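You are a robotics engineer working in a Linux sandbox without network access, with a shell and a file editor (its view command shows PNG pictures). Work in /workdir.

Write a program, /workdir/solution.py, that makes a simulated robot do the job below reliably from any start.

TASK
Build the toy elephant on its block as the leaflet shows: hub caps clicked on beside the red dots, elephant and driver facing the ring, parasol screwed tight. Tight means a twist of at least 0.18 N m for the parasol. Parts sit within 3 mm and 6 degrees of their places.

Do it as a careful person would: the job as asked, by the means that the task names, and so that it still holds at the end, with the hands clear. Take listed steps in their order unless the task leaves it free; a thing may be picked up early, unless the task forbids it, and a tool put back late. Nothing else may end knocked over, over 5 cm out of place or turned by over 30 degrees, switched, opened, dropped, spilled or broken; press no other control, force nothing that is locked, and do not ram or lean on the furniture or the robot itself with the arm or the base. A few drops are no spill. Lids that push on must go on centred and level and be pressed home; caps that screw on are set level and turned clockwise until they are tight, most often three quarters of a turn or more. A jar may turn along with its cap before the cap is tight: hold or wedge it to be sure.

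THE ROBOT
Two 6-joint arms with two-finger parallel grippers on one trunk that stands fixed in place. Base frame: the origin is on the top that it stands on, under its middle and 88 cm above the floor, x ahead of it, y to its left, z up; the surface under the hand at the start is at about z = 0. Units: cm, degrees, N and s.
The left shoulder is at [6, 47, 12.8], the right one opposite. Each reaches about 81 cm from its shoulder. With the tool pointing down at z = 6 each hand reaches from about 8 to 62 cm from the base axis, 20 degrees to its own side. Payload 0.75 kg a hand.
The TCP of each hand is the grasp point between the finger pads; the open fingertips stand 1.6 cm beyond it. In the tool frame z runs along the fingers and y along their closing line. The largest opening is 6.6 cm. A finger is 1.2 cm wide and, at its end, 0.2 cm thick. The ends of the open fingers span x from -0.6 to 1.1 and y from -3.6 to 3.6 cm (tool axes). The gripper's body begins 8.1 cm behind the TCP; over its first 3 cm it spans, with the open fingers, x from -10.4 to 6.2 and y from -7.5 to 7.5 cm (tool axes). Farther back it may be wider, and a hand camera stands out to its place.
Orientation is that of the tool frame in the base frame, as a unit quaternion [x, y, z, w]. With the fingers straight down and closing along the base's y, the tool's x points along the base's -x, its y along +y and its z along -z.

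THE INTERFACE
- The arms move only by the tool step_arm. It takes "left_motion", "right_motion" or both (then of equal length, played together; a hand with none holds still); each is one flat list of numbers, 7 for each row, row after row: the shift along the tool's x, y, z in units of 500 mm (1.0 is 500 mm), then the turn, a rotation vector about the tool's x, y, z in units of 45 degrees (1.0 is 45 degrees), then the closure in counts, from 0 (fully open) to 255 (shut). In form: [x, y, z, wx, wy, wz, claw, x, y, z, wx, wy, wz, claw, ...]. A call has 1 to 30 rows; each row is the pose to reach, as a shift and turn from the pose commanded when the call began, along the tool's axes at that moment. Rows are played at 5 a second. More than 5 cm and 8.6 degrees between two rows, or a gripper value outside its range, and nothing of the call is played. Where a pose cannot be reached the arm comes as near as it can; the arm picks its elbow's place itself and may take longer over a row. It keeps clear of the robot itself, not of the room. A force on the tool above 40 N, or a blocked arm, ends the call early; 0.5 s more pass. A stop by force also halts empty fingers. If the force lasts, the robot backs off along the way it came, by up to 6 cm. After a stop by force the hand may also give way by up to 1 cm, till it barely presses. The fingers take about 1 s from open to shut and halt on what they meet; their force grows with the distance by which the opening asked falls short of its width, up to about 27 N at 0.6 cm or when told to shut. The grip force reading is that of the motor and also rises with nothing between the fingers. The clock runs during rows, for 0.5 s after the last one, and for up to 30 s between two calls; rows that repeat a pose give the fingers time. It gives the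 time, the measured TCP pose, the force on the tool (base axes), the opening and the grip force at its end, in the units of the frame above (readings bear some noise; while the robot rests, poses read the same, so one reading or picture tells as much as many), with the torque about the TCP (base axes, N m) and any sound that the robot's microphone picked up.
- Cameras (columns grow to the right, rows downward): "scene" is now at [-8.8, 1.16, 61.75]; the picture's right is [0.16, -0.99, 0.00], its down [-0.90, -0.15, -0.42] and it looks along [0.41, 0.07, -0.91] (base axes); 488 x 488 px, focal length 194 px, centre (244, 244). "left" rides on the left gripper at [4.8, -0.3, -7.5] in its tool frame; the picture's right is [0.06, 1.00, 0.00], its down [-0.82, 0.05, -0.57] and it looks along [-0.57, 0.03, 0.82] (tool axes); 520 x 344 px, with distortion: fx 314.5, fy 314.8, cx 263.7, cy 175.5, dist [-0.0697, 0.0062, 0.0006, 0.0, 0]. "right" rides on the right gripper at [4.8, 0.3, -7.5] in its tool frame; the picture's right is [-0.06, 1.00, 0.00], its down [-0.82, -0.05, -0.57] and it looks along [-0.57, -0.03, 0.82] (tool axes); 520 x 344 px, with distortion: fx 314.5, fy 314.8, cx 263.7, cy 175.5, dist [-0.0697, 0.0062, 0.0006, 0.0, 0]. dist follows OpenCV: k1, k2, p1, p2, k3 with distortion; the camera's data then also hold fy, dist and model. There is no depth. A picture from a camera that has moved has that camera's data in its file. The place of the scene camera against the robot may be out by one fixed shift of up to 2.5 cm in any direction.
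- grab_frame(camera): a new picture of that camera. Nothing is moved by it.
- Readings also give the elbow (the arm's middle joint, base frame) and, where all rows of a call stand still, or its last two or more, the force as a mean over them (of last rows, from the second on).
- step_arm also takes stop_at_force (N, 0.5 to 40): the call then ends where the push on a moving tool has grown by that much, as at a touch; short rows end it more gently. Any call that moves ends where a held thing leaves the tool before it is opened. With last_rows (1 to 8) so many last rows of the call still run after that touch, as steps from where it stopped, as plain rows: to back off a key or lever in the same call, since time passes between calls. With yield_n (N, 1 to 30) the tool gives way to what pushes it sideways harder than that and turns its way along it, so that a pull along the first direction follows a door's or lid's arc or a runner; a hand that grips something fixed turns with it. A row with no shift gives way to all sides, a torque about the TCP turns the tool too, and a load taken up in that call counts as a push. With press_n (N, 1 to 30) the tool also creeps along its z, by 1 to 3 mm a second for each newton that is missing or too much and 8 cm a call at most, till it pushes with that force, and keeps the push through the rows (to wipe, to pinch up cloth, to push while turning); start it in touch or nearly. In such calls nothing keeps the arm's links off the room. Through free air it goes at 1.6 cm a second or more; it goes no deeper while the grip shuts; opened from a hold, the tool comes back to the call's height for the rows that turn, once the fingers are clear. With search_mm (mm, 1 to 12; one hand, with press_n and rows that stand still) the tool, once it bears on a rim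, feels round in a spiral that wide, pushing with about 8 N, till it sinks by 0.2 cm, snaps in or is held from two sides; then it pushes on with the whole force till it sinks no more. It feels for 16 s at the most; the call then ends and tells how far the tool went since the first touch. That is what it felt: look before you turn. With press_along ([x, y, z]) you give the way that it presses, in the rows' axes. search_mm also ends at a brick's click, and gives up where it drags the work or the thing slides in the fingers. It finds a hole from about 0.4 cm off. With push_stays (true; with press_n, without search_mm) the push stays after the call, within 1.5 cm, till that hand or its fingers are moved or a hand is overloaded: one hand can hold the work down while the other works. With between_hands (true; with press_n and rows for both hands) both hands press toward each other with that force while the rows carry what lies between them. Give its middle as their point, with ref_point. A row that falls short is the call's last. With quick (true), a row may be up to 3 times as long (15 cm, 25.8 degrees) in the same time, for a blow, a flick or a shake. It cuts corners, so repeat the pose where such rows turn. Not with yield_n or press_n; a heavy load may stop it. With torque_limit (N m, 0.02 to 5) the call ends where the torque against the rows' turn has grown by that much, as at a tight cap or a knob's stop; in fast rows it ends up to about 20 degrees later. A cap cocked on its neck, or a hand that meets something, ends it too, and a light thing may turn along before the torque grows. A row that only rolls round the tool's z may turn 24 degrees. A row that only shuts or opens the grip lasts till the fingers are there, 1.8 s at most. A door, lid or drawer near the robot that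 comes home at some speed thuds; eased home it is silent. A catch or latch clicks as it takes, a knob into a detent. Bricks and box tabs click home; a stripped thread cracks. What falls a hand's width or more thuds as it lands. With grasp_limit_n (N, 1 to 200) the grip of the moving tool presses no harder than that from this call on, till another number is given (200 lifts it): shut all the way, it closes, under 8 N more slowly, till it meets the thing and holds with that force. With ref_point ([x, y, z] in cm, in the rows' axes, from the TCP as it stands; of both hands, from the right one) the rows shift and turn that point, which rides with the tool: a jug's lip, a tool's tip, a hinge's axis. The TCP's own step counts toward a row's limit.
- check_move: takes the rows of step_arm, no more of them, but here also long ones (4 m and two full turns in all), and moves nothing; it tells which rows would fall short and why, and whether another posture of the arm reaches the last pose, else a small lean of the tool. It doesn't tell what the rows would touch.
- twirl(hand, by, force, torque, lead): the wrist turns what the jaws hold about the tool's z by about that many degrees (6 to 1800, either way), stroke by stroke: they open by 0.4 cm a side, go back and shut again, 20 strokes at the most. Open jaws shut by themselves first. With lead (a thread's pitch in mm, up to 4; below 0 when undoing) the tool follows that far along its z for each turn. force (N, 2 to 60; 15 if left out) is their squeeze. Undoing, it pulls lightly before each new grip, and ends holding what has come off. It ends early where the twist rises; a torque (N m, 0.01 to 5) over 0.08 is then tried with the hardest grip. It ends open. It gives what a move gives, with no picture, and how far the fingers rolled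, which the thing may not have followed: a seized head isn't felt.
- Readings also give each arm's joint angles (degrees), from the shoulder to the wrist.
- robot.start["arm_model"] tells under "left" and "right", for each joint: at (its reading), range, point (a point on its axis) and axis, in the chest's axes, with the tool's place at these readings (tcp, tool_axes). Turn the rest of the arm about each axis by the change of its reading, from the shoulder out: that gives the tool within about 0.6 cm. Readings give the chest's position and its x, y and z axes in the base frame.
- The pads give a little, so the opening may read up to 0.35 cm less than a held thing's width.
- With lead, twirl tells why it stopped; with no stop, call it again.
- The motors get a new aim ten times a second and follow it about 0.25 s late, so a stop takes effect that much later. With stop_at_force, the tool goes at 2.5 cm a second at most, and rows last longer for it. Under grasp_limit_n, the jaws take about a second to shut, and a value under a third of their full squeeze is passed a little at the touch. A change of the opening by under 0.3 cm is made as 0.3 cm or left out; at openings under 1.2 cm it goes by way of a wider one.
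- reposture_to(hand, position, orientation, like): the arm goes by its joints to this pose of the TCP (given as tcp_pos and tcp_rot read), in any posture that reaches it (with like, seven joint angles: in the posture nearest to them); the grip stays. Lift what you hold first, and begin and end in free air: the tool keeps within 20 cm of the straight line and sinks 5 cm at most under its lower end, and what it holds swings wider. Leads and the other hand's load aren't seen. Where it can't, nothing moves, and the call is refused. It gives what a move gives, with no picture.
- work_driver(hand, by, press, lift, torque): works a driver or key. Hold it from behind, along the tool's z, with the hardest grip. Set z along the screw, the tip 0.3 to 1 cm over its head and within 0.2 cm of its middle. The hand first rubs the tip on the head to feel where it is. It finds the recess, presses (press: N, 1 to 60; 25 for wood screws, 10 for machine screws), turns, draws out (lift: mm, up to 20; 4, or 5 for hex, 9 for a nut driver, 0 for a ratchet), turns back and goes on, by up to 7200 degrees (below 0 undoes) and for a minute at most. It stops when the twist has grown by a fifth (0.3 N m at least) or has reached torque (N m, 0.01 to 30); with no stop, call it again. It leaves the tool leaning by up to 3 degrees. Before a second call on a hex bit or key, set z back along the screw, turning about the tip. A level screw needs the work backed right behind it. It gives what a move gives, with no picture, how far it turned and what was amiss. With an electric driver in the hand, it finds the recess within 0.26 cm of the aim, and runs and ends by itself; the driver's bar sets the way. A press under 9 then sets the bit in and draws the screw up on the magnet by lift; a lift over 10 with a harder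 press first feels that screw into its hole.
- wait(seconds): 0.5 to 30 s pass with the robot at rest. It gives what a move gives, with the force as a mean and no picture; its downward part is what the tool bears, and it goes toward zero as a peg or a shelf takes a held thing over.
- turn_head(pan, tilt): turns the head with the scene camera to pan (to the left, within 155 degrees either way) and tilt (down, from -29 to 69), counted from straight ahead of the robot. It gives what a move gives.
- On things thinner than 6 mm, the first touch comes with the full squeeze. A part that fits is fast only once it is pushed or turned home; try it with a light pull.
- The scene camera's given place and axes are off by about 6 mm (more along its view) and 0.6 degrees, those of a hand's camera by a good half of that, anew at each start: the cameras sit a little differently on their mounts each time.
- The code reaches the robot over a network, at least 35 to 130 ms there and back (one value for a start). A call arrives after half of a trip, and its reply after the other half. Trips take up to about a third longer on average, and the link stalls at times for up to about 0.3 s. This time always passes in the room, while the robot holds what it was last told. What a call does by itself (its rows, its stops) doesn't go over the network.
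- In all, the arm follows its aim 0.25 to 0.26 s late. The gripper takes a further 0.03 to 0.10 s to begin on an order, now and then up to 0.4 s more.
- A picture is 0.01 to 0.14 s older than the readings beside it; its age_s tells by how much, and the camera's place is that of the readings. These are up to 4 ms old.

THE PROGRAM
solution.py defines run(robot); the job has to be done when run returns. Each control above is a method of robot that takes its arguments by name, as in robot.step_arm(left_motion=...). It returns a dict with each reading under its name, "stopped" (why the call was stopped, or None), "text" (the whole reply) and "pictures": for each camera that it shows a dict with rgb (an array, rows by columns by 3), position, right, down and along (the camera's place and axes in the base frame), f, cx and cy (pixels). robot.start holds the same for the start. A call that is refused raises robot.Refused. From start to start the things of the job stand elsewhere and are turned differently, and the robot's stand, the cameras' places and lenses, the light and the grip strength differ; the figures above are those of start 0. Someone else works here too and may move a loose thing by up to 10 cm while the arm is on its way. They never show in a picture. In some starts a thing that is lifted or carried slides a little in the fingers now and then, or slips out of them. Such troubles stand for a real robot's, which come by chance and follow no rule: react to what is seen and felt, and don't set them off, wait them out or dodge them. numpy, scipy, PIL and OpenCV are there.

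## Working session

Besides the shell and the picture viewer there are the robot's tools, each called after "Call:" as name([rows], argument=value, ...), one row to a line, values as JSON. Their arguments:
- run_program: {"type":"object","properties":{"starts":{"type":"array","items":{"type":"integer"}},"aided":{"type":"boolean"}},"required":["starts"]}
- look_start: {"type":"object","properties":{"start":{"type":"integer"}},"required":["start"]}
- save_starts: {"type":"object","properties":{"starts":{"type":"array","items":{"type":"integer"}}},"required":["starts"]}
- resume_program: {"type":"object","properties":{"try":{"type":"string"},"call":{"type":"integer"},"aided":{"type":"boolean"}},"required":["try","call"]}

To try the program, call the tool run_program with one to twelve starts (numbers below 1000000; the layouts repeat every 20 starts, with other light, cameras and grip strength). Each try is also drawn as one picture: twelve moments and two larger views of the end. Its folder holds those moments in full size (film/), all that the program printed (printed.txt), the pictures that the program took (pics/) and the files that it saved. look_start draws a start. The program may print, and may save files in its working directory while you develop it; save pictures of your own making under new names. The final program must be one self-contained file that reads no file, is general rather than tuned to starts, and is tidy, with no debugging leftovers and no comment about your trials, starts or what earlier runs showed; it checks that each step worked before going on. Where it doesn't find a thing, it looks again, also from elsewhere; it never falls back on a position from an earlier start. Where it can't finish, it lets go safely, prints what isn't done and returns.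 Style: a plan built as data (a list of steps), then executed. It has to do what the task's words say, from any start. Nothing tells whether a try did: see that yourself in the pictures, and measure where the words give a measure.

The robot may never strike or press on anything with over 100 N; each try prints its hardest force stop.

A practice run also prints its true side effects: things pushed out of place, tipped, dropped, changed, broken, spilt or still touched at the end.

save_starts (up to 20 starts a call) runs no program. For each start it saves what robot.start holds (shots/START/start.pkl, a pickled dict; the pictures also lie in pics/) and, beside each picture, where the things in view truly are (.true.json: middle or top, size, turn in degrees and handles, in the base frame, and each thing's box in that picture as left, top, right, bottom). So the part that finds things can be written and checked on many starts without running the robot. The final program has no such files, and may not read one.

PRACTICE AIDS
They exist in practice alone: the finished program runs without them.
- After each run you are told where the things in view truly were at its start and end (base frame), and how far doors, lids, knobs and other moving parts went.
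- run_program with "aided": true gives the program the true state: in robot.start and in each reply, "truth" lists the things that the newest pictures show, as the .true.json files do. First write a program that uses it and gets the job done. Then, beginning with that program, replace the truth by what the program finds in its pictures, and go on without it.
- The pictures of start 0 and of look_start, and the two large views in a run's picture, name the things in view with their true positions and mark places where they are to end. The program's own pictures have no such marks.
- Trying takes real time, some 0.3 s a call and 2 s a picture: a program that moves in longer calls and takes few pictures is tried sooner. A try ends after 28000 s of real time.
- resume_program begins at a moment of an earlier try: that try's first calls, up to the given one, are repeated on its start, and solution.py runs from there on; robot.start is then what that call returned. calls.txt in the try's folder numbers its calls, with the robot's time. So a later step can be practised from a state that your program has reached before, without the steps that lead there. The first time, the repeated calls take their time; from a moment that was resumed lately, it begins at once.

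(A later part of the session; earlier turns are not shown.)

```bash
cd /workdir; cat runs/012_start3/log.txt runs/012_start12/log.txt
```

```text
[3 5] REPLY step_arm None {"left joints allow a turn about the tool's z of": [170.0, -170.0]}
[4 10] REPLY step_arm None {"right joints allow a turn about the tool's z of": [170.0, -170.0]}
[6 12] REPLY grab_frame None {'taken': ''}
[6 12] search scene leaflet True [53.15  7.77 13.25] up [0. 0. 1.] share 0.60
[6 12] search scene block True [33.22  2.05  2.71] up [0. 0. 1.] share 0.76
[6 12] search scene rest True [27.3  17.81  1.57] up [-0.  0.  1.] share 0.68
[6 12] search scene rack True [ 17.21 -14.46   1.18] up [-0. -0.  1.] share 0.65
[6 12] search scene elephant False
[6 12] search scene saddle True [31.21 33.15  1.72] up [0. 0. 1.] share 0.60
[6 12] search scene holder True [ 42.14 -23.21   1.  ] up [ 0. -0.  1.] share 0.79
[6 12] search scene parasol True [ 25.25 -31.69   2.4 ] up [ 1.   -0.   -0.01] share 0.70
[6 12] search scene seat True [ 4.08 14.31  0.98] up [0. 0. 1.] share 0.79
[6 12] search scene driver False
[7 26] REPLY step_arm None {"left joints allow a turn about the tool's z of": [130.0, -210.0]}
[8 26] REPLY grab_frame None {'taken': ''}
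[8 26] look left cart:0.73/400 block:0.77/149 rack:0.58/183 holder:0.69/97 front_wheel:0.66/50 rear_wheel:0.00/0? front_cap:0.64/50 rear_cap:0.00/6? cpu 0.2
[9 31] REPLY step_arm None {"left joints allow a turn about the tool's z of": [170.0, -170.0]}
[10 37] REPLY step_arm None {"left joints allow a turn about the tool's z of": [100.0, -240.0]}
[11 37] REPLY grab_frame None {'taken': ''}
[11 37] look left rest:0.70/394 cart:0.72/257 rear_axle:0.57/199 front_axle:0.61/182 block:0.71/124 seat:0.00/0? cpu 0.2
[12 42] REPLY step_arm None {"left joints allow a turn about the tool's z of": [170.0, -170.0]}
[13 48] REPLY step_arm None {"right joints allow a turn about the tool's z of": [240.0, -110.0]}
[14 48] REPLY grab_frame None {'taken': ''}
[14 48] look right rack:0.54/496 cart:0.72/25 rest:0.64/81 block:0.67/15? front_axle:0.68/12? rear_axle:0.00/0? front_wheel:0.63/123 rear_wheel:0.64/123 front_cap:0.58/50 rear_cap:0.57/49 cpu 0.3
[14 48] search right rack True [ 17.05 -13.84   1.17] up [-0. -0.  1.] share 0.57
[15 48] REPLY grab_frame None {'taken': ''}
[15 48] look right rack:0.57/498 cart:0.78/29 rest:0.67/79 block:0.68/14? front_axle:0.00/9? rear_axle:0.00/0? front_wheel:0.67/125 rear_wheel:0.67/124 front_cap:0.63/51 rear_cap:0.63/49 cpu 0.1
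[16 56] REPLY step_arm None {"right joints allow a turn about the tool's z of": [170.0, -170.0]}
[17 61] REPLY step_arm None {"left joints allow a turn about the tool's z of": [70.0, -270.0]}
[18 61] REPLY grab_frame None {'taken': ''}
[18 61] look left rest:0.73/271 saddle:0.64/216 rear_axle:0.61/189 front_axle:0.66/179 seat:0.67/34 cpu 0.1
[19 67] REPLY step_arm None {"left joints allow a turn about the tool's z of": [170.0, -170.0]}
[20 73] REPLY step_arm None {"right joints allow a turn about the tool's z of": [290.0, -60.0]}
[21 73] REPLY grab_frame None {'taken': ''}
[21 73] look right cart:0.00/5? parasol:0.66/157 holder:0.81/125 block:0.78/52 front_wheel:0.56/122 rear_wheel:0.56/79 front_cap:0.65/44 rear_cap:0.64/41 cpu 0.1
[22 80] REPLY step_arm None {"right joints allow a turn about the tool's z of": [170.0, -170.0]}
[23 87] REPLY step_arm None {"left joints allow a turn about the tool's z of": [70.0, -280.0]}
[24 88] REPLY step_arm None {"left joints allow a turn about the tool's z of": [70.0, -280.0]}
[25 88] REPLY grab_frame None {'taken': ''}
[25 88] look left seat:0.62/178 cpu 0.1
[26 95] REPLY step_arm None {"left joints allow a turn about the tool's z of": [170.0, -170.0]}
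[27 96] REPLY step_arm None {"left joints allow a turn about the tool's z of": [170.0, -170.0]}
[28 96] REPLY grab_frame None {'taken': ''}
[28 96] search scene rack True [ 17.12 -13.71   1.18] up [-0.  0.  1.] share 0.66
[29 104] REPLY step_arm None {"right joints allow a turn about the tool's z of": [250.0, -90.0]}
[30 104] REPLY grab_frame None {'taken': ''}
[30 104] look right rack:0.58/479 cart:0.00/7? rest:0.81/14? block:0.82/30 rear_axle:0.68/27 front_axle:0.00/0? front_wheel:0.66/125 rear_wheel:0.61/120 front_cap:0.64/51 rear_cap:0.63/48 cpu 0.2
[30 104] search right rack True [ 17.13 -13.69   1.18] up [ 0. -0.  1.] share 0.58
[31 104] REPLY grab_frame None {'taken': ''}
[31 104] look right rack:0.57/481 cart:0.00/8? rest:0.82/14? block:0.81/30 rear_axle:0.67/26 front_axle:0.00/0? front_wheel:0.64/128 rear_wheel:0.62/119 front_cap:0.65/51 rear_cap:0.63/48 cpu 0.1
[32 112] REPLY step_arm None {"right joints allow a turn about the tool's z of": [170.0, -170.0]}
[33 118] REPLY step_arm None {"right joints allow a turn about the tool's z of": [220.0, -120.0]}
[34 118] REPLY grab_frame None {'taken': ''}
[34 118] look right cart:0.49/16? rest:0.84/23? block:0.00/10? front_wheel:0.53/136 rear_wheel:0.58/134 front_cap:0.61/41 rear_cap:0.62/41 cpu 0.1
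[34 118] search right rack True [ 17.17 -13.69   1.18] up [-0.  0.  1.] share 0.60
[35 125] REPLY step_arm None {"right joints allow a turn about the tool's z of": [170.0, -170.0]}
[36 132] REPLY step_arm None {"right joints allow a turn about the tool's z of": [250.0, -90.0]}
[37 132] REPLY grab_frame None {'taken': ''}
[37 132] look right rack:0.57/480 cart:0.00/8? rest:0.80/16? block:0.81/30 rear_axle:0.70/29 front_axle:0.00/0? front_wheel:0.65/125 rear_wheel:0.59/120 front_cap:0.64/51 rear_cap:0.58/48 cpu 0.2
[37 132] search right rack True [ 17.18 -13.68   1.17] up [ 0. -0.  1.] share 0.57
[38 132] REPLY grab_frame None {'taken': ''}
[38 132] look right rack:0.56/481 cart:0.00/9? rest:0.81/16? block:0.81/29 rear_axle:0.71/29 front_axle:0.00/0? front_wheel:0.67/125 rear_wheel:0.60/121 front_cap:0.61/51 rear_cap:0.59/48 cpu 0.1
[39 139] REPLY step_arm None {"right joints allow a turn about the tool's z of": [170.0, -170.0]}
[40 145] REPLY step_arm None {"right joints allow a turn about the tool's z of": [220.0, -120.0]}
[41 145] REPLY grab_frame None {'taken': ''}
[41 145] look right cart:0.50/14? rest:0.84/22? block:0.00/8? front_wheel:0.56/130 rear_wheel:0.59/128 front_cap:0.59/39 rear_cap:0.58/40 cpu 0.1
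[41 145] search right rack True [ 17.18 -13.7    1.18] up [-0.  0.  1.] share 0.60
[42 153] REPLY step_arm None {"right joints allow a turn about the tool's z of": [170.0, -170.0]}
[43 159] REPLY step_arm None {"right joints allow a turn about the tool's z of": [250.0, -90.0]}
[44 159] REPLY grab_frame None {'taken': ''}
[44 159] look right rack:0.59/480 cart:0.00/7? rest:0.80/16? block:0.81/33 rear_axle:0.69/29 front_axle:0.00/0? front_wheel:0.68/119 rear_wheel:0.61/117 front_cap:0.59/51 rear_cap:0.61/48 cpu 0.2
[44 159] search right rack True [ 17.21 -13.68   1.17] up [ 0. -0.  1.] share 0.58
[45 159] REPLY grab_frame None {'taken': ''}
[45 159] look right rack:0.57/477 cart:0.00/8? rest:0.82/14? block:0.80/35 rear_axle:0.68/29 front_axle:0.00/0? front_wheel:0.69/118 rear_wheel:0.62/118 front_cap:0.58/51 rear_cap:0.58/48 cpu 0.1
[46 167] REPLY step_arm None {"right joints allow a turn about the tool's z of": [170.0, -170.0]}
[47 174] REPLY step_arm None {"right joints allow a turn about the tool's z of": [260.0, -80.0]}
[48 175] REPLY step_arm None {"right joints allow a turn about the tool's z of": [260.0, -80.0]}
[49 175] REPLY grab_frame None {'taken': ''}
[49 175] look right front_wheel:0.58/13? rear_wheel:0.58/146 front_cap:0.56/49 rear_cap:0.59/42 cpu 0.1
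[49 175] search right rack True [ 17.24 -13.67   1.18] up [0. 0. 1.] share 0.60
[50 182] REPLY step_arm None {"right joints allow a turn about the tool's z of": [170.0, -170.0]}
[51 183] REPLY step_arm None {"right joints allow a turn about the tool's z of": [170.0, -170.0]}
[52 190] REPLY step_arm None {"right joints allow a turn about the tool's z of": [250.0, -90.0]}
[53 190] REPLY grab_frame None {'taken': ''}
[53 190] look right rack:0.57/480 cart:0.00/8? rest:0.80/18? block:0.82/31 rear_axle:0.67/31 front_axle:0.00/0? front_wheel:0.66/126 rear_wheel:0.59/118 front_cap:0.57/51 rear_cap:0.63/48 cpu 0.2
[53 190] search right rack True [ 17.25 -13.67   1.17] up [ 0. -0.  1.] share 0.58
[54 190] REPLY grab_frame None {'taken': ''}
[54 190] look right rack:0.57/483 cart:0.00/8? rest:0.81/17? block:0.82/31 rear_axle:0.67/31 front_axle:0.00/0? front_wheel:0.65/125 rear_wheel:0.60/116 front_cap:0.58/51 rear_cap:0.60/48 cpu 0.1
[55 198] REPLY step_arm None {"right joints allow a turn about the tool's z of": [170.0, -170.0]}
[56 204] REPLY step_arm None {"right joints allow a turn about the tool's z of": [240.0, -110.0]}
[57 204] REPLY grab_frame None {'taken': ''}
[57 204] look right rest:0.89/19? front_axle:0.72/36 front_wheel:0.51/142 rear_wheel:0.56/136 front_cap:0.61/49 rear_cap:0.62/47 cpu 0.1
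[57 204] search right rack True [ 17.23 -13.66   1.18] up [-0.  0.  1.] share 0.60
[58 212] REPLY step_arm None {"right joints allow a turn about the tool's z of": [170.0, -170.0]}
[59 218] REPLY step_arm None {"right joints allow a turn about the tool's z of": [250.0, -90.0]}
[60 218] REPLY grab_frame None {'taken': ''}
[60 218] look right rack:0.57/482 cart:0.00/8? rest:0.81/16? block:0.82/30 rear_axle:0.69/31 front_axle:0.00/0? front_wheel:0.66/124 rear_wheel:0.60/121 front_cap:0.59/51 rear_cap:0.63/48 cpu 0.1
[60 218] search right rack True [ 17.24 -13.66   1.18] up [ 0. -0.  1.] share 0.58
[61 218] REPLY grab_frame None {'taken': ''}
[61 218] look right rack:0.56/484 cart:0.00/7? rest:0.80/17? block:0.82/30 rear_axle:0.67/31 front_axle:0.00/0? front_wheel:0.66/123 rear_wheel:0.62/119 front_cap:0.61/51 rear_cap:0.63/48 cpu 0.1
[62 226] REPLY step_arm None {"right joints allow a turn about the tool's z of": [170.0, -170.0]}
[63 232] REPLY step_arm None {"right joints allow a turn about the tool's z of": [220.0, -120.0]}
[64 232] REPLY grab_frame None {'taken': ''}
[64 232] look right cart:0.80/115 rest:0.72/107 block:0.00/2? front_axle:0.70/17? rear_axle:0.00/0? front_wheel:0.55/124 rear_wheel:0.54/122 front_cap:0.64/40 rear_cap:0.61/42 cpu 0.1
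[64 232] search right rack True [ 17.25 -13.71   1.17] up [-0. -0.  1.] share 0.66
[65 239] REPLY step_arm None {"right joints allow a turn about the tool's z of": [170.0, -170.0]}
[66 246] REPLY step_arm None {"right joints allow a turn about the tool's z of": [250.0, -90.0]}
[67 246] REPLY grab_frame None {'taken': ''}
[67 246] look right rack:0.57/480 cart:0.00/8? rest:0.00/11? block:0.81/30 rear_axle:0.70/27 front_axle:0.00/0? front_wheel:0.67/120 rear_wheel:0.63/116 front_cap:0.63/51 rear_cap:0.58/49 cpu 0.1
[67 246] search right rack True [ 17.27 -13.7    1.17] up [ 0. -0.  1.] share 0.58
[68 246] REPLY grab_frame None {'taken': ''}
[68 246] look right rack:0.55/477 cart:0.00/7? rest:0.84/13? block:0.81/31 rear_axle:0.72/28 front_axle:0.00/0? front_wheel:0.66/119 rear_wheel:0.63/115 front_cap:0.62/51 rear_cap:0.60/47 cpu 0.1
[69 253] REPLY step_arm None {"right joints allow a turn about the tool's z of": [170.0, -170.0]}
[70 260] REPLY step_arm None {"right joints allow a turn about the tool's z of": [260.0, -80.0]}
[71 261] REPLY step_arm None {"right joints allow a turn about the tool's z of": [260.0, -80.0]}
[72 261] REPLY grab_frame None {'taken': ''}
[72 261] look right front_wheel:0.00/6? rear_wheel:0.58/154 front_cap:0.61/52 rear_cap:0.56/46 cpu 0.1
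[72 261] search right rack True [ 17.26 -13.68   1.18] up [0. 0. 1.] share 0.59
[73 269] REPLY step_arm None {"right joints allow a turn about the tool's z of": [170.0, -170.0]}
[74 270] REPLY step_arm None {"right joints allow a turn about the tool's z of": [170.0, -170.0]}
[75 276] REPLY step_arm None {"right joints allow a turn about the tool's z of": [240.0, -110.0]}
[76 276] REPLY grab_frame None {'taken': ''}
[76 276] look right rack:0.58/500 cart:0.00/11? rest:0.71/62 block:0.00/8? front_axle:0.00/9? rear_axle:0.00/0? front_wheel:0.64/124 rear_wheel:0.68/120 front_cap:0.62/50 rear_cap:0.61/49 cpu 0.2
[76 276] search right rack True [ 17.26 -13.68   1.18] up [0. 0. 1.] share 0.61
[77 276] REPLY grab_frame None {'taken': ''}
[77 276] look right rack:0.58/501 cart:0.52/12? rest:0.72/62 block:0.00/8? front_axle:0.00/10? rear_axle:0.00/0? front_wheel:0.65/124 rear_wheel:0.69/121 front_cap:0.63/50 rear_cap:0.64/49 cpu 0.1
[78 283] REPLY step_arm None {"right joints allow a turn about the tool's z of": [170.0, -170.0]}
[79 288] REPLY step_arm None {"right joints allow a turn about the tool's z of": [210.0, -130.0]}
[80 288] REPLY grab_frame None {'taken': ''}
[80 288] look right parasol:0.73/152 holder:0.83/67 front_wheel:0.52/147 rear_wheel:0.53/64 front_cap:0.61/42 rear_cap:0.00/0? cpu 0.1
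[80 288] search right rack True [ 17.21 -13.62   1.17] up [ 0. -0.  1.] share 0.60
[81 294] REPLY step_arm None {"right joints allow a turn about the tool's z of": [170.0, -170.0]}
[82 301] REPLY step_arm None {"right joints allow a turn about the tool's z of": [250.0, -90.0]}
[83 301] REPLY grab_frame None {'taken': ''}
[83 301] look right rack:0.56/484 cart:0.00/8? rest:0.82/15? block:0.81/30 rear_axle:0.72/31 front_axle:0.00/0? front_wheel:0.67/124 rear_wheel:0.62/117 front_cap:0.63/51 rear_cap:0.63/48 cpu 0.2
[83 301] search right rack True [ 17.23 -13.63   1.17] up [ 0. -0.  1.] share 0.59
[84 301] REPLY grab_frame None {'taken': ''}
[84 301] look right rack:0.55/479 cart:0.00/8? rest:0.82/16? block:0.81/29 rear_axle:0.71/30 front_axle:0.00/0? front_wheel:0.65/124 rear_wheel:0.63/117 front_cap:0.62/51 rear_cap:0.62/48 cpu 0.1
[85 308] REPLY step_arm None {"right joints allow a turn about the tool's z of": [170.0, -170.0]}
[86 314] REPLY step_arm None {"right joints allow a turn about the tool's z of": [210.0, -130.0]}
[87 314] REPLY grab_frame None {'taken': ''}
[87 314] look right cart:0.69/239 rest:0.65/274 block:0.74/122 rear_axle:0.66/32 front_axle:0.72/17? front_wheel:0.53/118 rear_wheel:0.60/125 seat:0.58/72 front_cap:0.61/49 rear_cap:0.57/44 cpu 0.1
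[87 314] search right rack True [ 17.19 -13.68   1.17] up [-0.  0.  1.] share 0.58
[88 321] REPLY step_arm None {"right joints allow a turn about the tool's z of": [170.0, -170.0]}
[89 327] REPLY step_arm None {"right joints allow a turn about the tool's z of": [250.0, -90.0]}
[90 327] REPLY grab_frame None {'taken': ''}
[90 327] look right rack:0.57/478 cart:0.00/8? rest:0.80/17? block:0.81/31 rear_axle:0.68/26 front_axle:0.00/0? front_wheel:0.68/118 rear_wheel:0.61/117 front_cap:0.59/51 rear_cap:0.57/49 cpu 0.2
[90 327] search right rack True [ 17.24 -13.67   1.18] up [ 0. -0.  1.] share 0.59
[91 327] REPLY grab_frame None {'taken': ''}
[91 327] look right rack:0.57/480 cart:0.00/8? rest:0.81/15? block:0.79/30 rear_axle:0.69/29 front_axle:0.00/0? front_wheel:0.69/120 rear_wheel:0.63/114 front_cap:0.59/51 rear_cap:0.60/49 cpu 0.1
[92 335] REPLY step_arm None {"right joints allow a turn about the tool's z of": [170.0, -170.0]}
[92 335] TROUBLE no hand finds a place to look from
[93 339] REPLY step_arm None {"right joints allow a turn about the tool's z of": [210.0, -130.0]}
[94 339] REPLY grab_frame None {'taken': ''}
[94 339] look right parasol:0.71/144 holder:0.84/62 rear_wheel:0.00/0? front_wheel:0.45/16? rear_cap:0.00/0? front_cap:0.64/40 cpu 0.1
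< truncated lines 156-195 >
... None {"right joints allow a turn about the tool's z of": [170.0, -170.0]}
[119 426] REPLY step_arm None {"left joints allow a turn about the tool's z of": [130.0, -210.0]}
[120 426] REPLY grab_frame None {'taken': ''}
[120 426] look left rest:0.73/423 cart:0.69/182 front_axle:0.58/172 rear_axle:0.60/176 block:0.72/123 saddle:0.71/131 seat:0.62/27 cpu 0.1
[120 426] search left rack False
[121 432] REPLY step_arm None {"left joints allow a turn about the tool's z of": [170.0, -170.0]}
[122 435] REPLY step_arm None {"right joints allow a turn about the tool's z of": [190.0, -150.0]}
[123 435] REPLY grab_frame None {'taken': ''}
[123 435] look right parasol:0.66/126 holder:0.85/50 cpu 0.0
[123 435] search right rack False
[124 438] REPLY step_arm None {"right joints allow a turn about the tool's z of": [170.0, -170.0]}
[125 442] REPLY step_arm None {"left joints allow a turn about the tool's z of": [140.0, -200.0]}
[126 442] REPLY grab_frame None {'taken': ''}
[126 442] look left rest:0.71/353 cart:0.73/146 rear_axle:0.55/139 front_axle:0.60/144 block:0.57/44 cpu 0.1
[126 442] search left rack False
[127 447] REPLY step_arm None {"left joints allow a turn about the tool's z of": [170.0, -170.0]}
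[127 447] TROUBLE no hand finds a place to look from
[128 451] REPLY step_arm None {"left joints allow a turn about the tool's z of": [130.0, -210.0]}
[129 451] REPLY grab_frame None {'taken': ''}
[129 451] look left rest:0.65/276 front_axle:0.60/174 rear_axle:0.57/147 saddle:0.70/184 cpu 0.1
[129 451] search left rack False
[130 455] REPLY step_arm None {"left joints allow a turn about the tool's z of": [170.0, -170.0]}
[131 458] REPLY step_arm None {"left joints allow a turn about the tool's z of": [150.0, -190.0]}
[132 458] REPLY grab_frame None {'taken': ''}
[132 458] look left rest:0.61/69 rear_axle:0.47/28 saddle:0.73/198 cpu 0.0
[132 458] search left rack False
[133 462] REPLY step_arm None {"left joints allow a turn about the tool's z of": [170.0, -170.0]}
[133 462] TROUBLE the rack is nowhere to be seen
[3 6] REPLY step_arm None {"left joints allow a turn about the tool's z of": [170.0, -170.0]}
[4 10] REPLY step_arm None {"right joints allow a turn about the tool's z of": [170.0, -170.0]}
[6 11] REPLY grab_frame None {'taken': ''}
[6 11] search scene leaflet True [52.2   0.66 13.25] up [0. 0. 1.] share 0.61
[6 11] search scene block True [ 22.29 -20.85   2.7 ] up [0. 0. 1.] share 0.45
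[6 11] search scene rest True [22.47  5.08  1.57] up [-0.  0.  1.] share 0.71
[6 11] search scene rack False
[6 11] search scene elephant True [35.01 -7.28  2.86] up [ 0.11  0.99 -0.01] share 0.41
[6 11] search scene saddle True [31.01 27.43  1.72] up [0. 0. 1.] share 0.65
[6 11] search scene holder True [ 32.3  -38.53   1.  ] up [ 0. -0.  1.] share 0.58
[6 11] search scene seat True [39.58 34.16  0.98] up [0. 0. 1.] share 0.73
[6 11] search scene driver False
[7 25] REPLY step_arm None {"right joints allow a turn about the tool's z of": [250.0, -90.0]}
[8 25] REPLY grab_frame None {'taken': ''}
[8 25] look right cart:0.23/291! block:0.27/177! elephant:0.25/282! rest:0.58/197 front_axle:0.00/9? rear_axle:0.69/22? cpu 0.4
[8 25] search right block False
[9 32] REPLY step_arm None {"right joints allow a turn about the tool's z of": [170.0, -170.0]}
[10 38] REPLY step_arm None {"left joints allow a turn about the tool's z of": [130.0, -220.0]}
[11 38] REPLY grab_frame None {'taken': ''}
[11 38] look left rest:0.65/448 elephant:0.17/150! rear_axle:0.57/191 cart:0.29/131! front_axle:0.62/169 cpu 0.3
[12 44] REPLY step_arm None {"left joints allow a turn about the tool's z of": [170.0, -170.0]}
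[13 49] REPLY step_arm None {"right joints allow a turn about the tool's z of": [210.0, -130.0]}
[14 49] REPLY grab_frame None {'taken': ''}
[14 49] look right cart:0.18/198! elephant:0.18/487! rest:0.61/246 rear_axle:0.70/150 front_axle:0.69/110 cpu 0.3
[14 49] search right elephant False
[15 56] REPLY step_arm None {"right joints allow a turn about the tool's z of": [170.0, -170.0]}
[16 62] REPLY step_arm None {"left joints allow a turn about the tool's z of": [90.0, -250.0]}
[17 62] REPLY grab_frame None {'taken': ''}
[17 62] look left rest:0.69/149 saddle:0.61/254 rear_axle:0.60/119 front_axle:0.62/77 seat:0.72/237 cpu 0.1
[18 67] REPLY step_arm None {"left joints allow a turn about the tool's z of": [170.0, -170.0]}
[19 73] REPLY step_arm None {"right joints allow a turn about the tool's z of": [280.0, -70.0]}
[20 73] REPLY grab_frame None {'taken': ''}
[20 73] look right cart:0.28/127! parasol:0.59/185 holder:0.84/130 cpu 0.1
[21 78] REPLY step_arm None {"right joints allow a turn about the tool's z of": [170.0, -170.0]}
[22 78] REPLY grab_frame None {'taken': ''}
[22 78] search scene block True [32.76 -7.26  2.71] up [-0. -0.  1.] share 0.73
[23 84] REPLY step_arm None {"right joints allow a turn about the tool's z of": [210.0, -130.0]}
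[24 84] REPLY grab_frame None {'taken': ''}
[24 84] look right cart:0.72/423 rest:0.69/236 block:0.81/143 rear_axle:0.70/159 front_axle:0.69/130 cpu 0.1
[25 90] REPLY step_arm None {"right joints allow a turn about the tool's z of": [170.0, -170.0]}
[26 90] REPLY grab_frame None {'taken': ''}
[26 90] search scene rack True [ 24.45 -22.08   1.18] up [-0. -0.  1.] share 0.67
[27 96] REPLY step_arm None {"right joints allow a turn about the tool's z of": [240.0, -100.0]}
[28 96] REPLY grab_frame None {'taken': ''}
[28 96] look right rack:0.64/505 cart:0.75/185 block:0.73/122 front_wheel:0.68/121 rear_wheel:0.70/119 front_cap:0.65/50 rear_cap:0.66/49 cpu 0.2
[29 102] REPLY step_arm None {"right joints allow a turn about the tool's z of": [170.0, -170.0]}
[30 102] REPLY grab_frame None {'taken': ''}
[30 102] search scene elephant False
[30 102] TROUBLE no hand finds a place to look from
[31 111] REPLY step_arm None {"right joints allow a turn about the tool's z of": [250.0, -90.0]}
[32 112] REPLY step_arm None {"right joints allow a turn about the tool's z of": [250.0, -90.0]}
[33 112] REPLY grab_frame None {'taken': ''}
[33 112] look right rest:0.62/184 front_axle:0.61/119 cpu 0.1
[33 112] search right elephant False
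[34 121] REPLY step_arm None {"right joints allow a turn about the tool's z of": [170.0, -170.0]}
[35 122] REPLY step_arm None {"right joints allow a turn about the tool's z of": [170.0, -170.0]}
[36 128] REPLY step_arm None {"left joints allow a turn about the tool's z of": [80.0, -260.0]}
[37 130] REPLY step_arm None {"left joints allow a turn about the tool's z of": [80.0, -260.0]}
[38 130] REPLY grab_frame None {'taken': ''}
[38 130] look left  cpu 0.0
[38 130] search left elephant False
[39 138] REPLY step_arm None {"left joints allow a turn about the tool's z of": [170.0, -170.0]}
[40 139] REPLY step_arm None {"left joints allow a turn about the tool's z of": [170.0, -170.0]}
[41 146] REPLY step_arm None {"right joints allow a turn about the tool's z of": [270.0, -70.0]}
[42 147] REPLY step_arm None {"right joints allow a turn about the tool's z of": [270.0, -70.0]}
[43 147] REPLY grab_frame None {'taken': ''}
[43 147] look right rest:0.66/144 front_axle:0.69/45 cpu 0.0
[43 147] search right elephant False
[44 156] REPLY step_arm None {"right joints allow a turn about the tool's z of": [170.0, -170.0]}
[45 157] REPLY step_arm None {"right joints allow a turn about the tool's z of": [170.0, -170.0]}
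[46 164] REPLY step_arm None {"left joints allow a turn about the tool's z of": [90.0, -250.0]}
[47 165] REPLY step_arm None {"left joints allow a turn about the tool's z of": [90.0, -250.0]}
[48 165] REPLY grab_frame None {'taken': ''}
[48 165] look left rest:0.73/151 front_axle:0.61/157 cpu 0.1
[48 165] search left elephant False
[49 173] REPLY step_arm None {"left joints allow a turn about the tool's z of": [170.0, -170.0]}
[50 174] REPLY step_arm None {"left joints allow a turn about the tool's z of": [170.0, -170.0]}
[51 179] REPLY step_arm None {"left joints allow a turn about the tool's z of": [150.0, -200.0]}
[52 179] REPLY grab_frame None {'taken': ''}
[52 179] look left rest:0.78/358 cart:0.73/310 rack:0.60/191 rear_axle:0.65/174 front_axle:0.65/136 block:0.74/129 front_wheel:0.61/40 rear_wheel:0.59/25 cpu 0.1
[52 179] search left elephant False
[53 186] REPLY step_arm None {"left joints allow a turn about the tool's z of": [170.0, -170.0]}
[54 191] REPLY step_arm None {"left joints allow a turn about the tool's z of": [140.0, -200.0]}
[55 191] REPLY grab_frame None {'taken': ''}
[55 191] look left rest:0.61/238 cart:0.71/177 rack:0.59/97 rear_axle:0.71/53 block:0.62/80 front_wheel:0.00/0? rear_wheel:0.00/1? front_cap:0.00/0? rear_cap:0.00/0? cpu 0.1
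[55 191] search left elephant False
[56 199] REPLY step_arm None {"left joints allow a turn about the tool's z of": [170.0, -170.0]}
[56 199] TROUBLE no hand finds a place to look from
[57 203] REPLY step_arm None {"right joints allow a turn about the tool's z of": [80.0, -260.0]}
[58 203] REPLY grab_frame None {'taken': ''}
[58 203] look right rack:0.63/395 holder:0.00/3? parasol:0.52/29 front_wheel:0.58/113 rear_wheel:0.57/28 front_cap:0.69/58 rear_cap:0.69/41 cpu 0.1
[58 203] search right elephant False
[59 210] REPLY step_arm None {"right joints allow a turn about the tool's z of": [170.0, -170.0]}
[60 215] REPLY step_arm None {"left joints allow a turn about the tool's z of": [130.0, -210.0]}
[61 215] REPLY grab_frame None {'taken': ''}
[61 215] look left rest:0.67/346 rear_axle:0.60/157 saddle:0.79/177 front_axle:0.60/159 seat:0.71/112 cpu 0.1
[61 215] search left elephant True [38.04 14.74  4.92] up [-0. -0.  1.] share 0.61
[62 221] REPLY step_arm None {"left joints allow a turn about the tool's z of": [170.0, -170.0]}
[63 226] REPLY step_arm None {"left joints allow a turn about the tool's z of": [140.0, -210.0]}
[64 226] REPLY grab_frame None {'taken': ''}
[64 226] look left elephant:0.66/403 rest:0.70/81 cart:0.73/212 rear_axle:0.00/0? front_axle:0.00/5? block:0.77/98 cpu 0.1
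[65 231] REPLY step_arm None {"left joints allow a turn about the tool's z of": [170.0, -170.0]}
[66 231] REPLY grab_frame None {'taken': ''}
[66 231] search scene driver False
[67 239] REPLY step_arm None {"right joints allow a turn about the tool's z of": [250.0, -90.0]}
[68 240] REPLY step_arm None {"right joints allow a turn about the tool's z of": [250.0, -90.0]}
[69 240] REPLY grab_frame None {'taken': ''}
[69 240] look right rest:0.58/177 front_axle:0.66/74 cpu 0.0
[69 240] search right driver False
[70 249] REPLY step_arm None {"right joints allow a turn about the tool's z of": [170.0, -170.0]}
[71 250] REPLY step_arm None {"right joints allow a turn about the tool's z of": [170.0, -170.0]}
[72 257] REPLY step_arm None {"right joints allow a turn about the tool's z of": [270.0, -70.0]}
[73 258] REPLY step_arm None {"right joints allow a turn about the tool's z of": [270.0, -70.0]}
[74 258] REPLY grab_frame None {'taken': ''}
[74 258] look right front_axle:0.73/19? cpu 0.0
[74 258] search right driver False
[75 267] REPLY step_arm None {"right joints allow a turn about the tool's z of": [170.0, -170.0]}
[76 269] REPLY step_arm None {"right joints allow a turn about the tool's z of": [170.0, -170.0]}
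[77 276] REPLY step_arm None {"right joints allow a turn about the tool's z of": [250.0, -90.0]}
[78 276] REPLY step_arm None {"right joints allow a turn about the tool's z of": [250.0, -90.0]}
[79 276] REPLY grab_frame None {'taken': ''}
[79 276] look right rest:0.56/182 front_axle:0.63/73 cpu 0.0
[79 276] search right driver False
[80 286] REPLY step_arm None {"right joints allow a turn about the tool's z of": [170.0, -170.0]}
[81 287] REPLY step_arm None {"right joints allow a turn about the tool's z of": [170.0, -170.0]}
[82 293] REPLY step_arm None {"right joints allow a turn about the tool's z of": [260.0, -80.0]}
[83 295] REPLY step_arm None {"right joints allow a turn about the tool's z of": [260.0, -80.0]}
[84 295] REPLY grab_frame None {'taken': ''}
[84 295] look right  cpu 0.0
[84 295] search right driver False
[85 304] REPLY step_arm None {"right joints allow a turn about the tool's z of": [170.0, -170.0]}
[86 306] REPLY step_arm None {"right joints allow a turn about the tool's z of": [170.0, -170.0]}
[86 306] TROUBLE no hand finds a place to look from
[87 312] REPLY step_arm None {"right joints allow a turn about the tool's z of": [260.0, -80.0]}
[88 313] REPLY step_arm None {"right joints allow a turn about the tool's z of": [260.0, -80.0]}
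[89 313] REPLY grab_frame None {'taken': ''}
[89 313] look right rack:0.65/338 rest:0.84/26 front_axle:0.72/23? rear_wheel:0.57/115 front_wheel:0.60/111 rear_cap:0.66/51 cpu 0.1
[89 313] search right driver False
[90 323] REPLY step_arm None {"right joints allow a turn about the tool's z of": [170.0, -170.0]}
[91 324] REPLY step_arm None {"right joints allow a turn about the tool's z of": [170.0, -170.0]}
[92 330] REPLY step_arm None {"left joints allow a turn about the tool's z of": [80.0, -260.0]}
[93 331] REPLY step_arm None {"left joints allow a turn about the tool's z of": [80.0, -260.0]}
[94 331] REPLY grab_frame None {'taken': ''}
[94 331] look left rest:0.66/160 rear_axle:0.58/146 front_axle:0.00/3? cpu 0.1
[94 331] search left driver False
[95 341] REPLY step_arm None {"left joints allow a turn about the tool's z of": [170.0, -170.0]}
[96 342] REPLY step_arm None {"left joints allow a turn about the tool's z of": [170.0, -170.0]}
[96 342] TROUBLE no hand finds a place to look from
[97 346] REPLY step_arm None {"right joints allow a turn about the tool's z of": [210.0, -130.0]}
[98 346] REPLY grab_frame None {'taken': ''}
[98 346] look right rack:0.56/347 parasol:0.59/153 holder:0.84/101 rear_wheel:0.71/93 front_wheel:0.63/93 rear_cap:0.59/43 front_cap:0.62/40 cpu 0.1
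[98 346] search right driver True [ 20.16 -17.24   1.  ] up [-0.5  -0.87  0.01] share 0.57
[99 351] REPLY step_arm None {"right joints allow a turn about the tool's z of": [170.0, -170.0]}
[100 358] REPLY step_arm None {"right joints allow a turn about the tool's z of": [270.0, -70.0]}
[101 359] REPLY step_arm None {"right joints allow a turn about the tool's z of": [270.0, -70.0]}
[102 359] REPLY grab_frame None {'taken': ''}
[102 359] look right rack:0.66/425 cart:0.67/42 rest:0.86/30 block:0.78/148 rear_axle:0.72/30 front_axle:0.00/0? front_wheel:0.58/179 rear_wheel:0.62/149 driver:0.11/72! front_cap:0.72/50 rear_cap:0.66/50 cpu 0.2
[102 359] search right driver True [ 34.81 -14.07   1.97] up [-0.  0.  1.] share 0.69
[103 359] REPLY grab_frame None {'taken': ''}
[103 359] look right rack:0.66/443 cart:0.68/42 rest:0.85/31 block:0.78/146 rear_axle:0.70/30 front_axle:0.00/0? front_wheel:0.57/179 rear_wheel:0.62/150 driver:0.69/96 front_cap:0.72/49 rear_cap:0.67/49 cpu 0.1
[104 368] REPLY step_arm None {"right joints allow a turn about the tool's z of": [170.0, -170.0]}
[105 369] REPLY step_arm None {"right joints allow a turn about the tool's z of": [170.0, -170.0]}
```

```bash
cd /workdir && wc -l src/*.py dev/*.py && cat src/a_geometry.py src/b_shapes.py src/c_kinematics.py
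```

```text
    95 src/a_geometry.py
   118 src/b_shapes.py
    65 src/c_kinematics.py
   158 src/c_models.py
   240 src/d_vision.py
   181 src/e_belief.py
   200 src/f_scene.py
   264 src/g_hand.py
   146 src/h_eyes.py
    18 dev/an1.py
    16 dev/an2.py
     9 dev/an3.py
    83 dev/ba.py
    97 dev/base0.py
     6 dev/build.py
    38 dev/fit1.py
    24 dev/fric.py
    69 dev/gba.py
    52 dev/hooks.py
    20 dev/kin0.py
    25 dev/kinerr.py
    43 dev/kinfit.py
    22 dev/lib.py
    32 dev/m_cart.py
    50 dev/m_finger.py
    15 dev/plot.py
    14 dev/sheet.py
    19 dev/t_search.py
    39 dev/tune.py
    22 dev/x_hyst.py
    20 dev/x_settle.py
     7 dev/x_survey.py
    10 dev/zoom.py
  2217 total
import heapq
from collections import namedtuple
from functools import cached_property, lru_cache
from itertools import product

import cv2
import numpy as np
from scipy.linalg import block_diag
from scipy.spatial import cKDTree
from scipy.spatial.transform import Rotation

# ---------------------------------------------------------------- geometry
# Lengths are in cm and angles in degrees. A pose is a 4 x 4 matrix.

X, Y, Z = np.eye(3)
inv = np.linalg.inv
norm = np.linalg.norm


def unit(v):
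    v = np.asarray(v, float)
    return v / norm(v)


def shift(x, y=None, z=None):
    pose = np.eye(4)
    pose[:3, 3] = x if y is None else (x, y, z)
    return pose


def turn(rotvec):
    pose = np.eye(4)
    pose[:3, :3] = cv2.Rodrigues(np.radians(np.asarray(rotvec, float)))[0]
    return pose


def rx(angle):
    return turn(X * angle)


def ry(angle):
    return turn(Y * angle)


def rz(angle):
    return turn(Z * angle)


def nudge(twist):
    """The pose of a shift (first three numbers) and a rotation vector (last three)."""
    pose = turn(twist[3:6])
    pose[:3, 3] = twist[:3]
    return pose


def twist_of(pose):
    return np.r_[pose[:3, 3], Rotation.from_matrix(pose[:3, :3]).as_rotvec(degrees=True)]


def frame(origin, z, x):
    """The pose at origin with this z axis and its x axis as near to x as can be."""
    z = unit(z)
    x = unit(np.asarray(x, float) - z * np.dot(x, z))
    pose = shift(origin)
    pose[:3, :3] = np.column_stack([x, np.cross(z, x), z])
    return pose


def apply(pose, points):
    return np.asarray(points, float) @ pose[:3, :3].T + pose[:3, 3]


def about(point, rotation):
    """This rotation, carried out about a point."""
    return shift(point) @ rotation @ shift(-np.asarray(point, float))


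def heading(v):
    return np.degrees(np.arctan2(v[1], v[0]))


def angle_between(a, b):
    return np.degrees(np.arctan2(norm(np.cross(a, b)), np.dot(a, b)))


def wrap(angle):
    return (angle + 180) % 360 - 180


def turn_onto(a, b):
    """The smallest rotation that takes direction a to direction b."""
    axis = np.cross(a, b)
    return turn(axis / max(norm(axis), 1e-12) * angle_between(a, b))


# ---------------------------------------------------------------- shapes

BRASS, WOOD, RED, GREEN, WHITE, BLACK, HOLE, TABLE = range(8)
Solid = namedtuple("Solid", "vertices faces colour weight")


def loft(rings, colour=BRASS, weight=1.0, closed=False):
    """A solid through rings of points, each counter-clockwise about the way to the next."""
    rings = np.asarray(rings, float)
    count, n = rings.shape[:2]
    here, ahead = np.arange(n), (np.arange(n) + 1) % n
    faces = []
    for k in range(count if closed else count - 1):
        low, high = k * n, (k + 1) % count * n
        faces += [np.c_[low + here, low + ahead, high + ahead], np.c_[low + here, high + ahead, high + here]]
    vertices = rings.reshape(-1, 3)
    if not closed:
        top = (count - 1) * n
        faces += [np.c_[ahead, here, np.full(n, count * n)], np.c_[top + here, top + ahead, np.full(n, count * n + 1)]]
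        vertices = np.vstack([vertices, rings[0].mean(0), rings[-1].mean(0)])
    return Solid(vertices, np.vstack(faces), colour, weight)


def circle(count):
    a = np.arange(count) * 2 * np.pi / count
    return np.c_[np.cos(a), np.sin(a)]


def placed(pose, solid):
    return solid._replace(vertices=apply(pose, solid.vertices))


def lathe(profile, pose=np.eye(4), sides=24, **kind):
    """A solid turned about z from (radius, height) pairs that run up its outside."""
    return placed(pose, loft([np.c_[r * circle(sides), np.full(sides, z)] for r, z in profile], **kind))


def ring(radius, thickness, pose):
    return lathe(circle(10) * thickness + (radius, 0), pose, closed=True)


def prism(outline, low, high, pose=np.eye(4), **kind):
    return placed(pose, loft([np.c_[outline, np.full(len(outline), z)] for z in (low, high)], **kind))


def box(low, high, **kind):
    (x0, y0, z0), (x1, y1, z1) = np.minimum(low, high), np.maximum(low, high)
    return prism([(x0, y0), (x1, y0), (x1, y1), (x0, y1)], z0, z1, **kind)


def egg(radii, pose, sides=24, **kind):
    a = np.linspace(0, np.pi, sides // 2 + 2)[1:-1]
    return lathe(zip(np.sin(a), -np.cos(a)), pose @ np.diag([*radii, 1]), sides, **kind)


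def hose(points, radii, sides=12, **kind):
    """A bent rod through these points."""
    points = np.asarray(points, float)
    ways = np.gradient(points, axis=0)
    across = unit(np.cross(ways[0], ways[-1]))
    section = np.c_[circle(sides), np.zeros(sides)]
    return loft([apply(frame(p, way, across), section * r) for p, way, r in zip(points, ways, radii)], **kind)


def spot(radius, pose, colour, weight=1.0):
    """A painted dot or the mouth of a hole, facing along z."""
    return lathe([(radius, -0.02), (radius, 0.004)], pose, 16, colour=colour, weight=weight)


def rounded(length, width, radius):
    a = np.radians(np.linspace(0, 90, 6))
    corner = np.c_[length / 2 - radius + radius * np.cos(a), width / 2 - radius + radius * np.sin(a)]
    half = np.vstack([corner, corner[::-1] * (-1, 1)])
    return np.vstack([half, -half])


class Shape:
    """A thing made of solids, with the edges that may show in a picture."""

    def __init__(self, *solids):
        self.solids = solids
        starts = np.cumsum([0] + [len(s.vertices) for s in solids])
        self.vertices = np.vstack([s.vertices for s in solids])
        self.faces = np.vstack([s.faces + k for s, k in zip(solids, starts)])
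        corners = self.vertices[self.faces]
        normals = np.cross(corners[:, 1] - corners[:, 0], corners[:, 2] - corners[:, 0])
        self.areas = norm(normals, axis=1) / 2
        self.normals = normals / np.maximum(2 * self.areas[:, None], 1e-12)
        self.middle = (self.vertices.min(0) + self.vertices.max(0)) / 2
        self.half = self.vertices.max(0) - self.middle
        self.radius = norm(self.vertices - self.middle, axis=1).max()
        self.centres = corners.mean(1)
        self.face_colour = np.concatenate([np.full(len(s.faces), s.colour) for s in solids])
        face_weight = np.concatenate([np.full(len(s.faces), s.weight) for s in solids])
        halves = np.stack([self.faces, np.roll(self.faces, -1, 1)], 2).reshape(-1, 2)
        order = np.argsort(halves.min(1) * len(self.vertices) + halves.max(1), kind="stable").reshape(-1, 2)
        self.edges, self.edge_faces = halves[order[:, 0]], order // 3
        first, second = self.edge_faces.T
        self.sharp = (self.normals[first] * self.normals[second]).sum(1) < np.cos(np.radians(40))
        self.edge_weight = face_weight[first]

    def facing(self, eye):
        return ((eye - self.centres) * self.normals).sum(1) > 0

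    @cached_property
    def skin(self):
        """Points strewn over the surface, and their colours."""
        random = np.random.default_rng(0)
        count = int(np.clip(self.areas.sum() * 80, 6000, 40000))
        faces = random.choice(len(self.faces), count, p=self.areas / self.areas.sum())
        shares = random.dirichlet(np.ones(3), count)
        return (self.vertices[self.faces[faces]] * shares[..., None]).sum(1), self.face_colour[faces]

    @cached_property
    def tree(self):
        return cKDTree(self.skin[0], leafsize=32, balanced_tree=False, compact_nodes=True)


# ---------------------------------------------------------------- the arms' geometry
# Joint angles are counted about the z, y, y, z, y and z axes of the links.

SIDES = ("left", "right")
SHOULDER = {"left": np.array([6, 47, 12.8]), "right": np.array([6, -47, 12.8])}
JOINT_AXES = (2, 1, 1, 2, 1, 2)
LINKS = np.array([(0, 0, 0), (5.955, 0, 30), (0, 0, 30), (0, 0, 0), (0, 0, 0), (0, 0, 19.98)])
JOINT_RANGE = np.array([(-76.5, 76.5), (-45, 70), (12, 158), (-170, 170), (8, 126), (-175, 175)])


def link_poses(side, joints):
    """The poses at the six joints and at the tool, for one or many sets of joint angles."""
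    joints = np.radians(joints)
    pose, poses = shift(SHOULDER[side]), []
    for k, axis in enumerate(JOINT_AXES):
        spin = np.tile(np.eye(4), joints.shape[:-1] + (1, 1))
        a, b = (axis + 1) % 3, (axis + 2) % 3
        spin[..., a, a] = spin[..., b, b] = np.cos(joints[..., k])
        spin[..., b, a] = np.sin(joints[..., k])
        spin[..., a, b] = -spin[..., b, a]
        poses.append(pose @ spin)
        pose = poses[-1] @ shift(LINKS[k])
    return poses + [pose]


def tool_pose(side, joints):
    return link_poses(side, joints)[-1]


def joints_for(side, pose):
    """The elbow-up joint angles for one or many tool poses; NaN beyond the arm's reach."""
    x, y, z = np.moveaxis(pose[..., :3, 3] - pose[..., :3, 2] * LINKS[5, 2] - SHOULDER[side], -1, 0)
    upper, lower, crook = norm(LINKS[1]), LINKS[2, 2], np.arctan2(LINKS[1, 0], LINKS[1, 2])
    cosine = (x * x + y * y + z * z - upper ** 2 - lower ** 2) / (2 * upper * lower)
    bend = np.arccos(np.where(abs(cosine) <= 1, cosine, np.nan))
    lean = np.arctan2(np.hypot(x, y), z) - np.arctan2(lower * np.sin(bend), upper + lower * cosine) - crook
    arm = np.degrees(np.stack([np.arctan2(y, x), lean, bend + crook, 0 * x, 0 * x, 0 * x], -1))
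    wrist = np.swapaxes(tool_pose(side, arm), -1, -2)[..., :3, :3] @ pose[..., :3, :3]
    arm[..., 3] = np.degrees(np.arctan2(wrist[..., 1, 2], wrist[..., 0, 2]))
    arm[..., 4] = np.degrees(np.arccos(np.clip(wrist[..., 2, 2], -1, 1)))
    arm[..., 5] = np.degrees(np.arctan2(wrist[..., 2, 1], -wrist[..., 2, 0]))
    return arm


def joint_room(joints):
    """How far the joints are from the nearest end of their ranges."""
    return np.nan_to_num(np.minimum(joints - JOINT_RANGE[:, 0], JOINT_RANGE[:, 1] - joints).min(-1), nan=-99)


def jacobian(side, joints):
    """The tool's shift and turn, along its own axes, for a degree of each joint."""
    *links, tool = link_poses(side, joints)
    axes = np.array([link[:3, axis] for link, axis in zip(links, JOINT_AXES)])
    arms = tool[:3, 3] - np.array([link[:3, 3] for link in links])
    return np.hstack([np.radians(np.cross(axes, arms)) @ tool[:3, :3], axes @ tool[:3, :3]]).T


def adjoint(pose):
    """Carries a small shift and turn from a pose's own axes to those that the pose is given in."""
    matrix = np.zeros((6, 6))
    matrix[:3, :3] = matrix[3:, 3:] = pose[:3, :3]
    matrix[:3, 3:] = np.radians(np.cross(pose[:3, 3], pose[:3, :3].T).T)
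    return matrix
```

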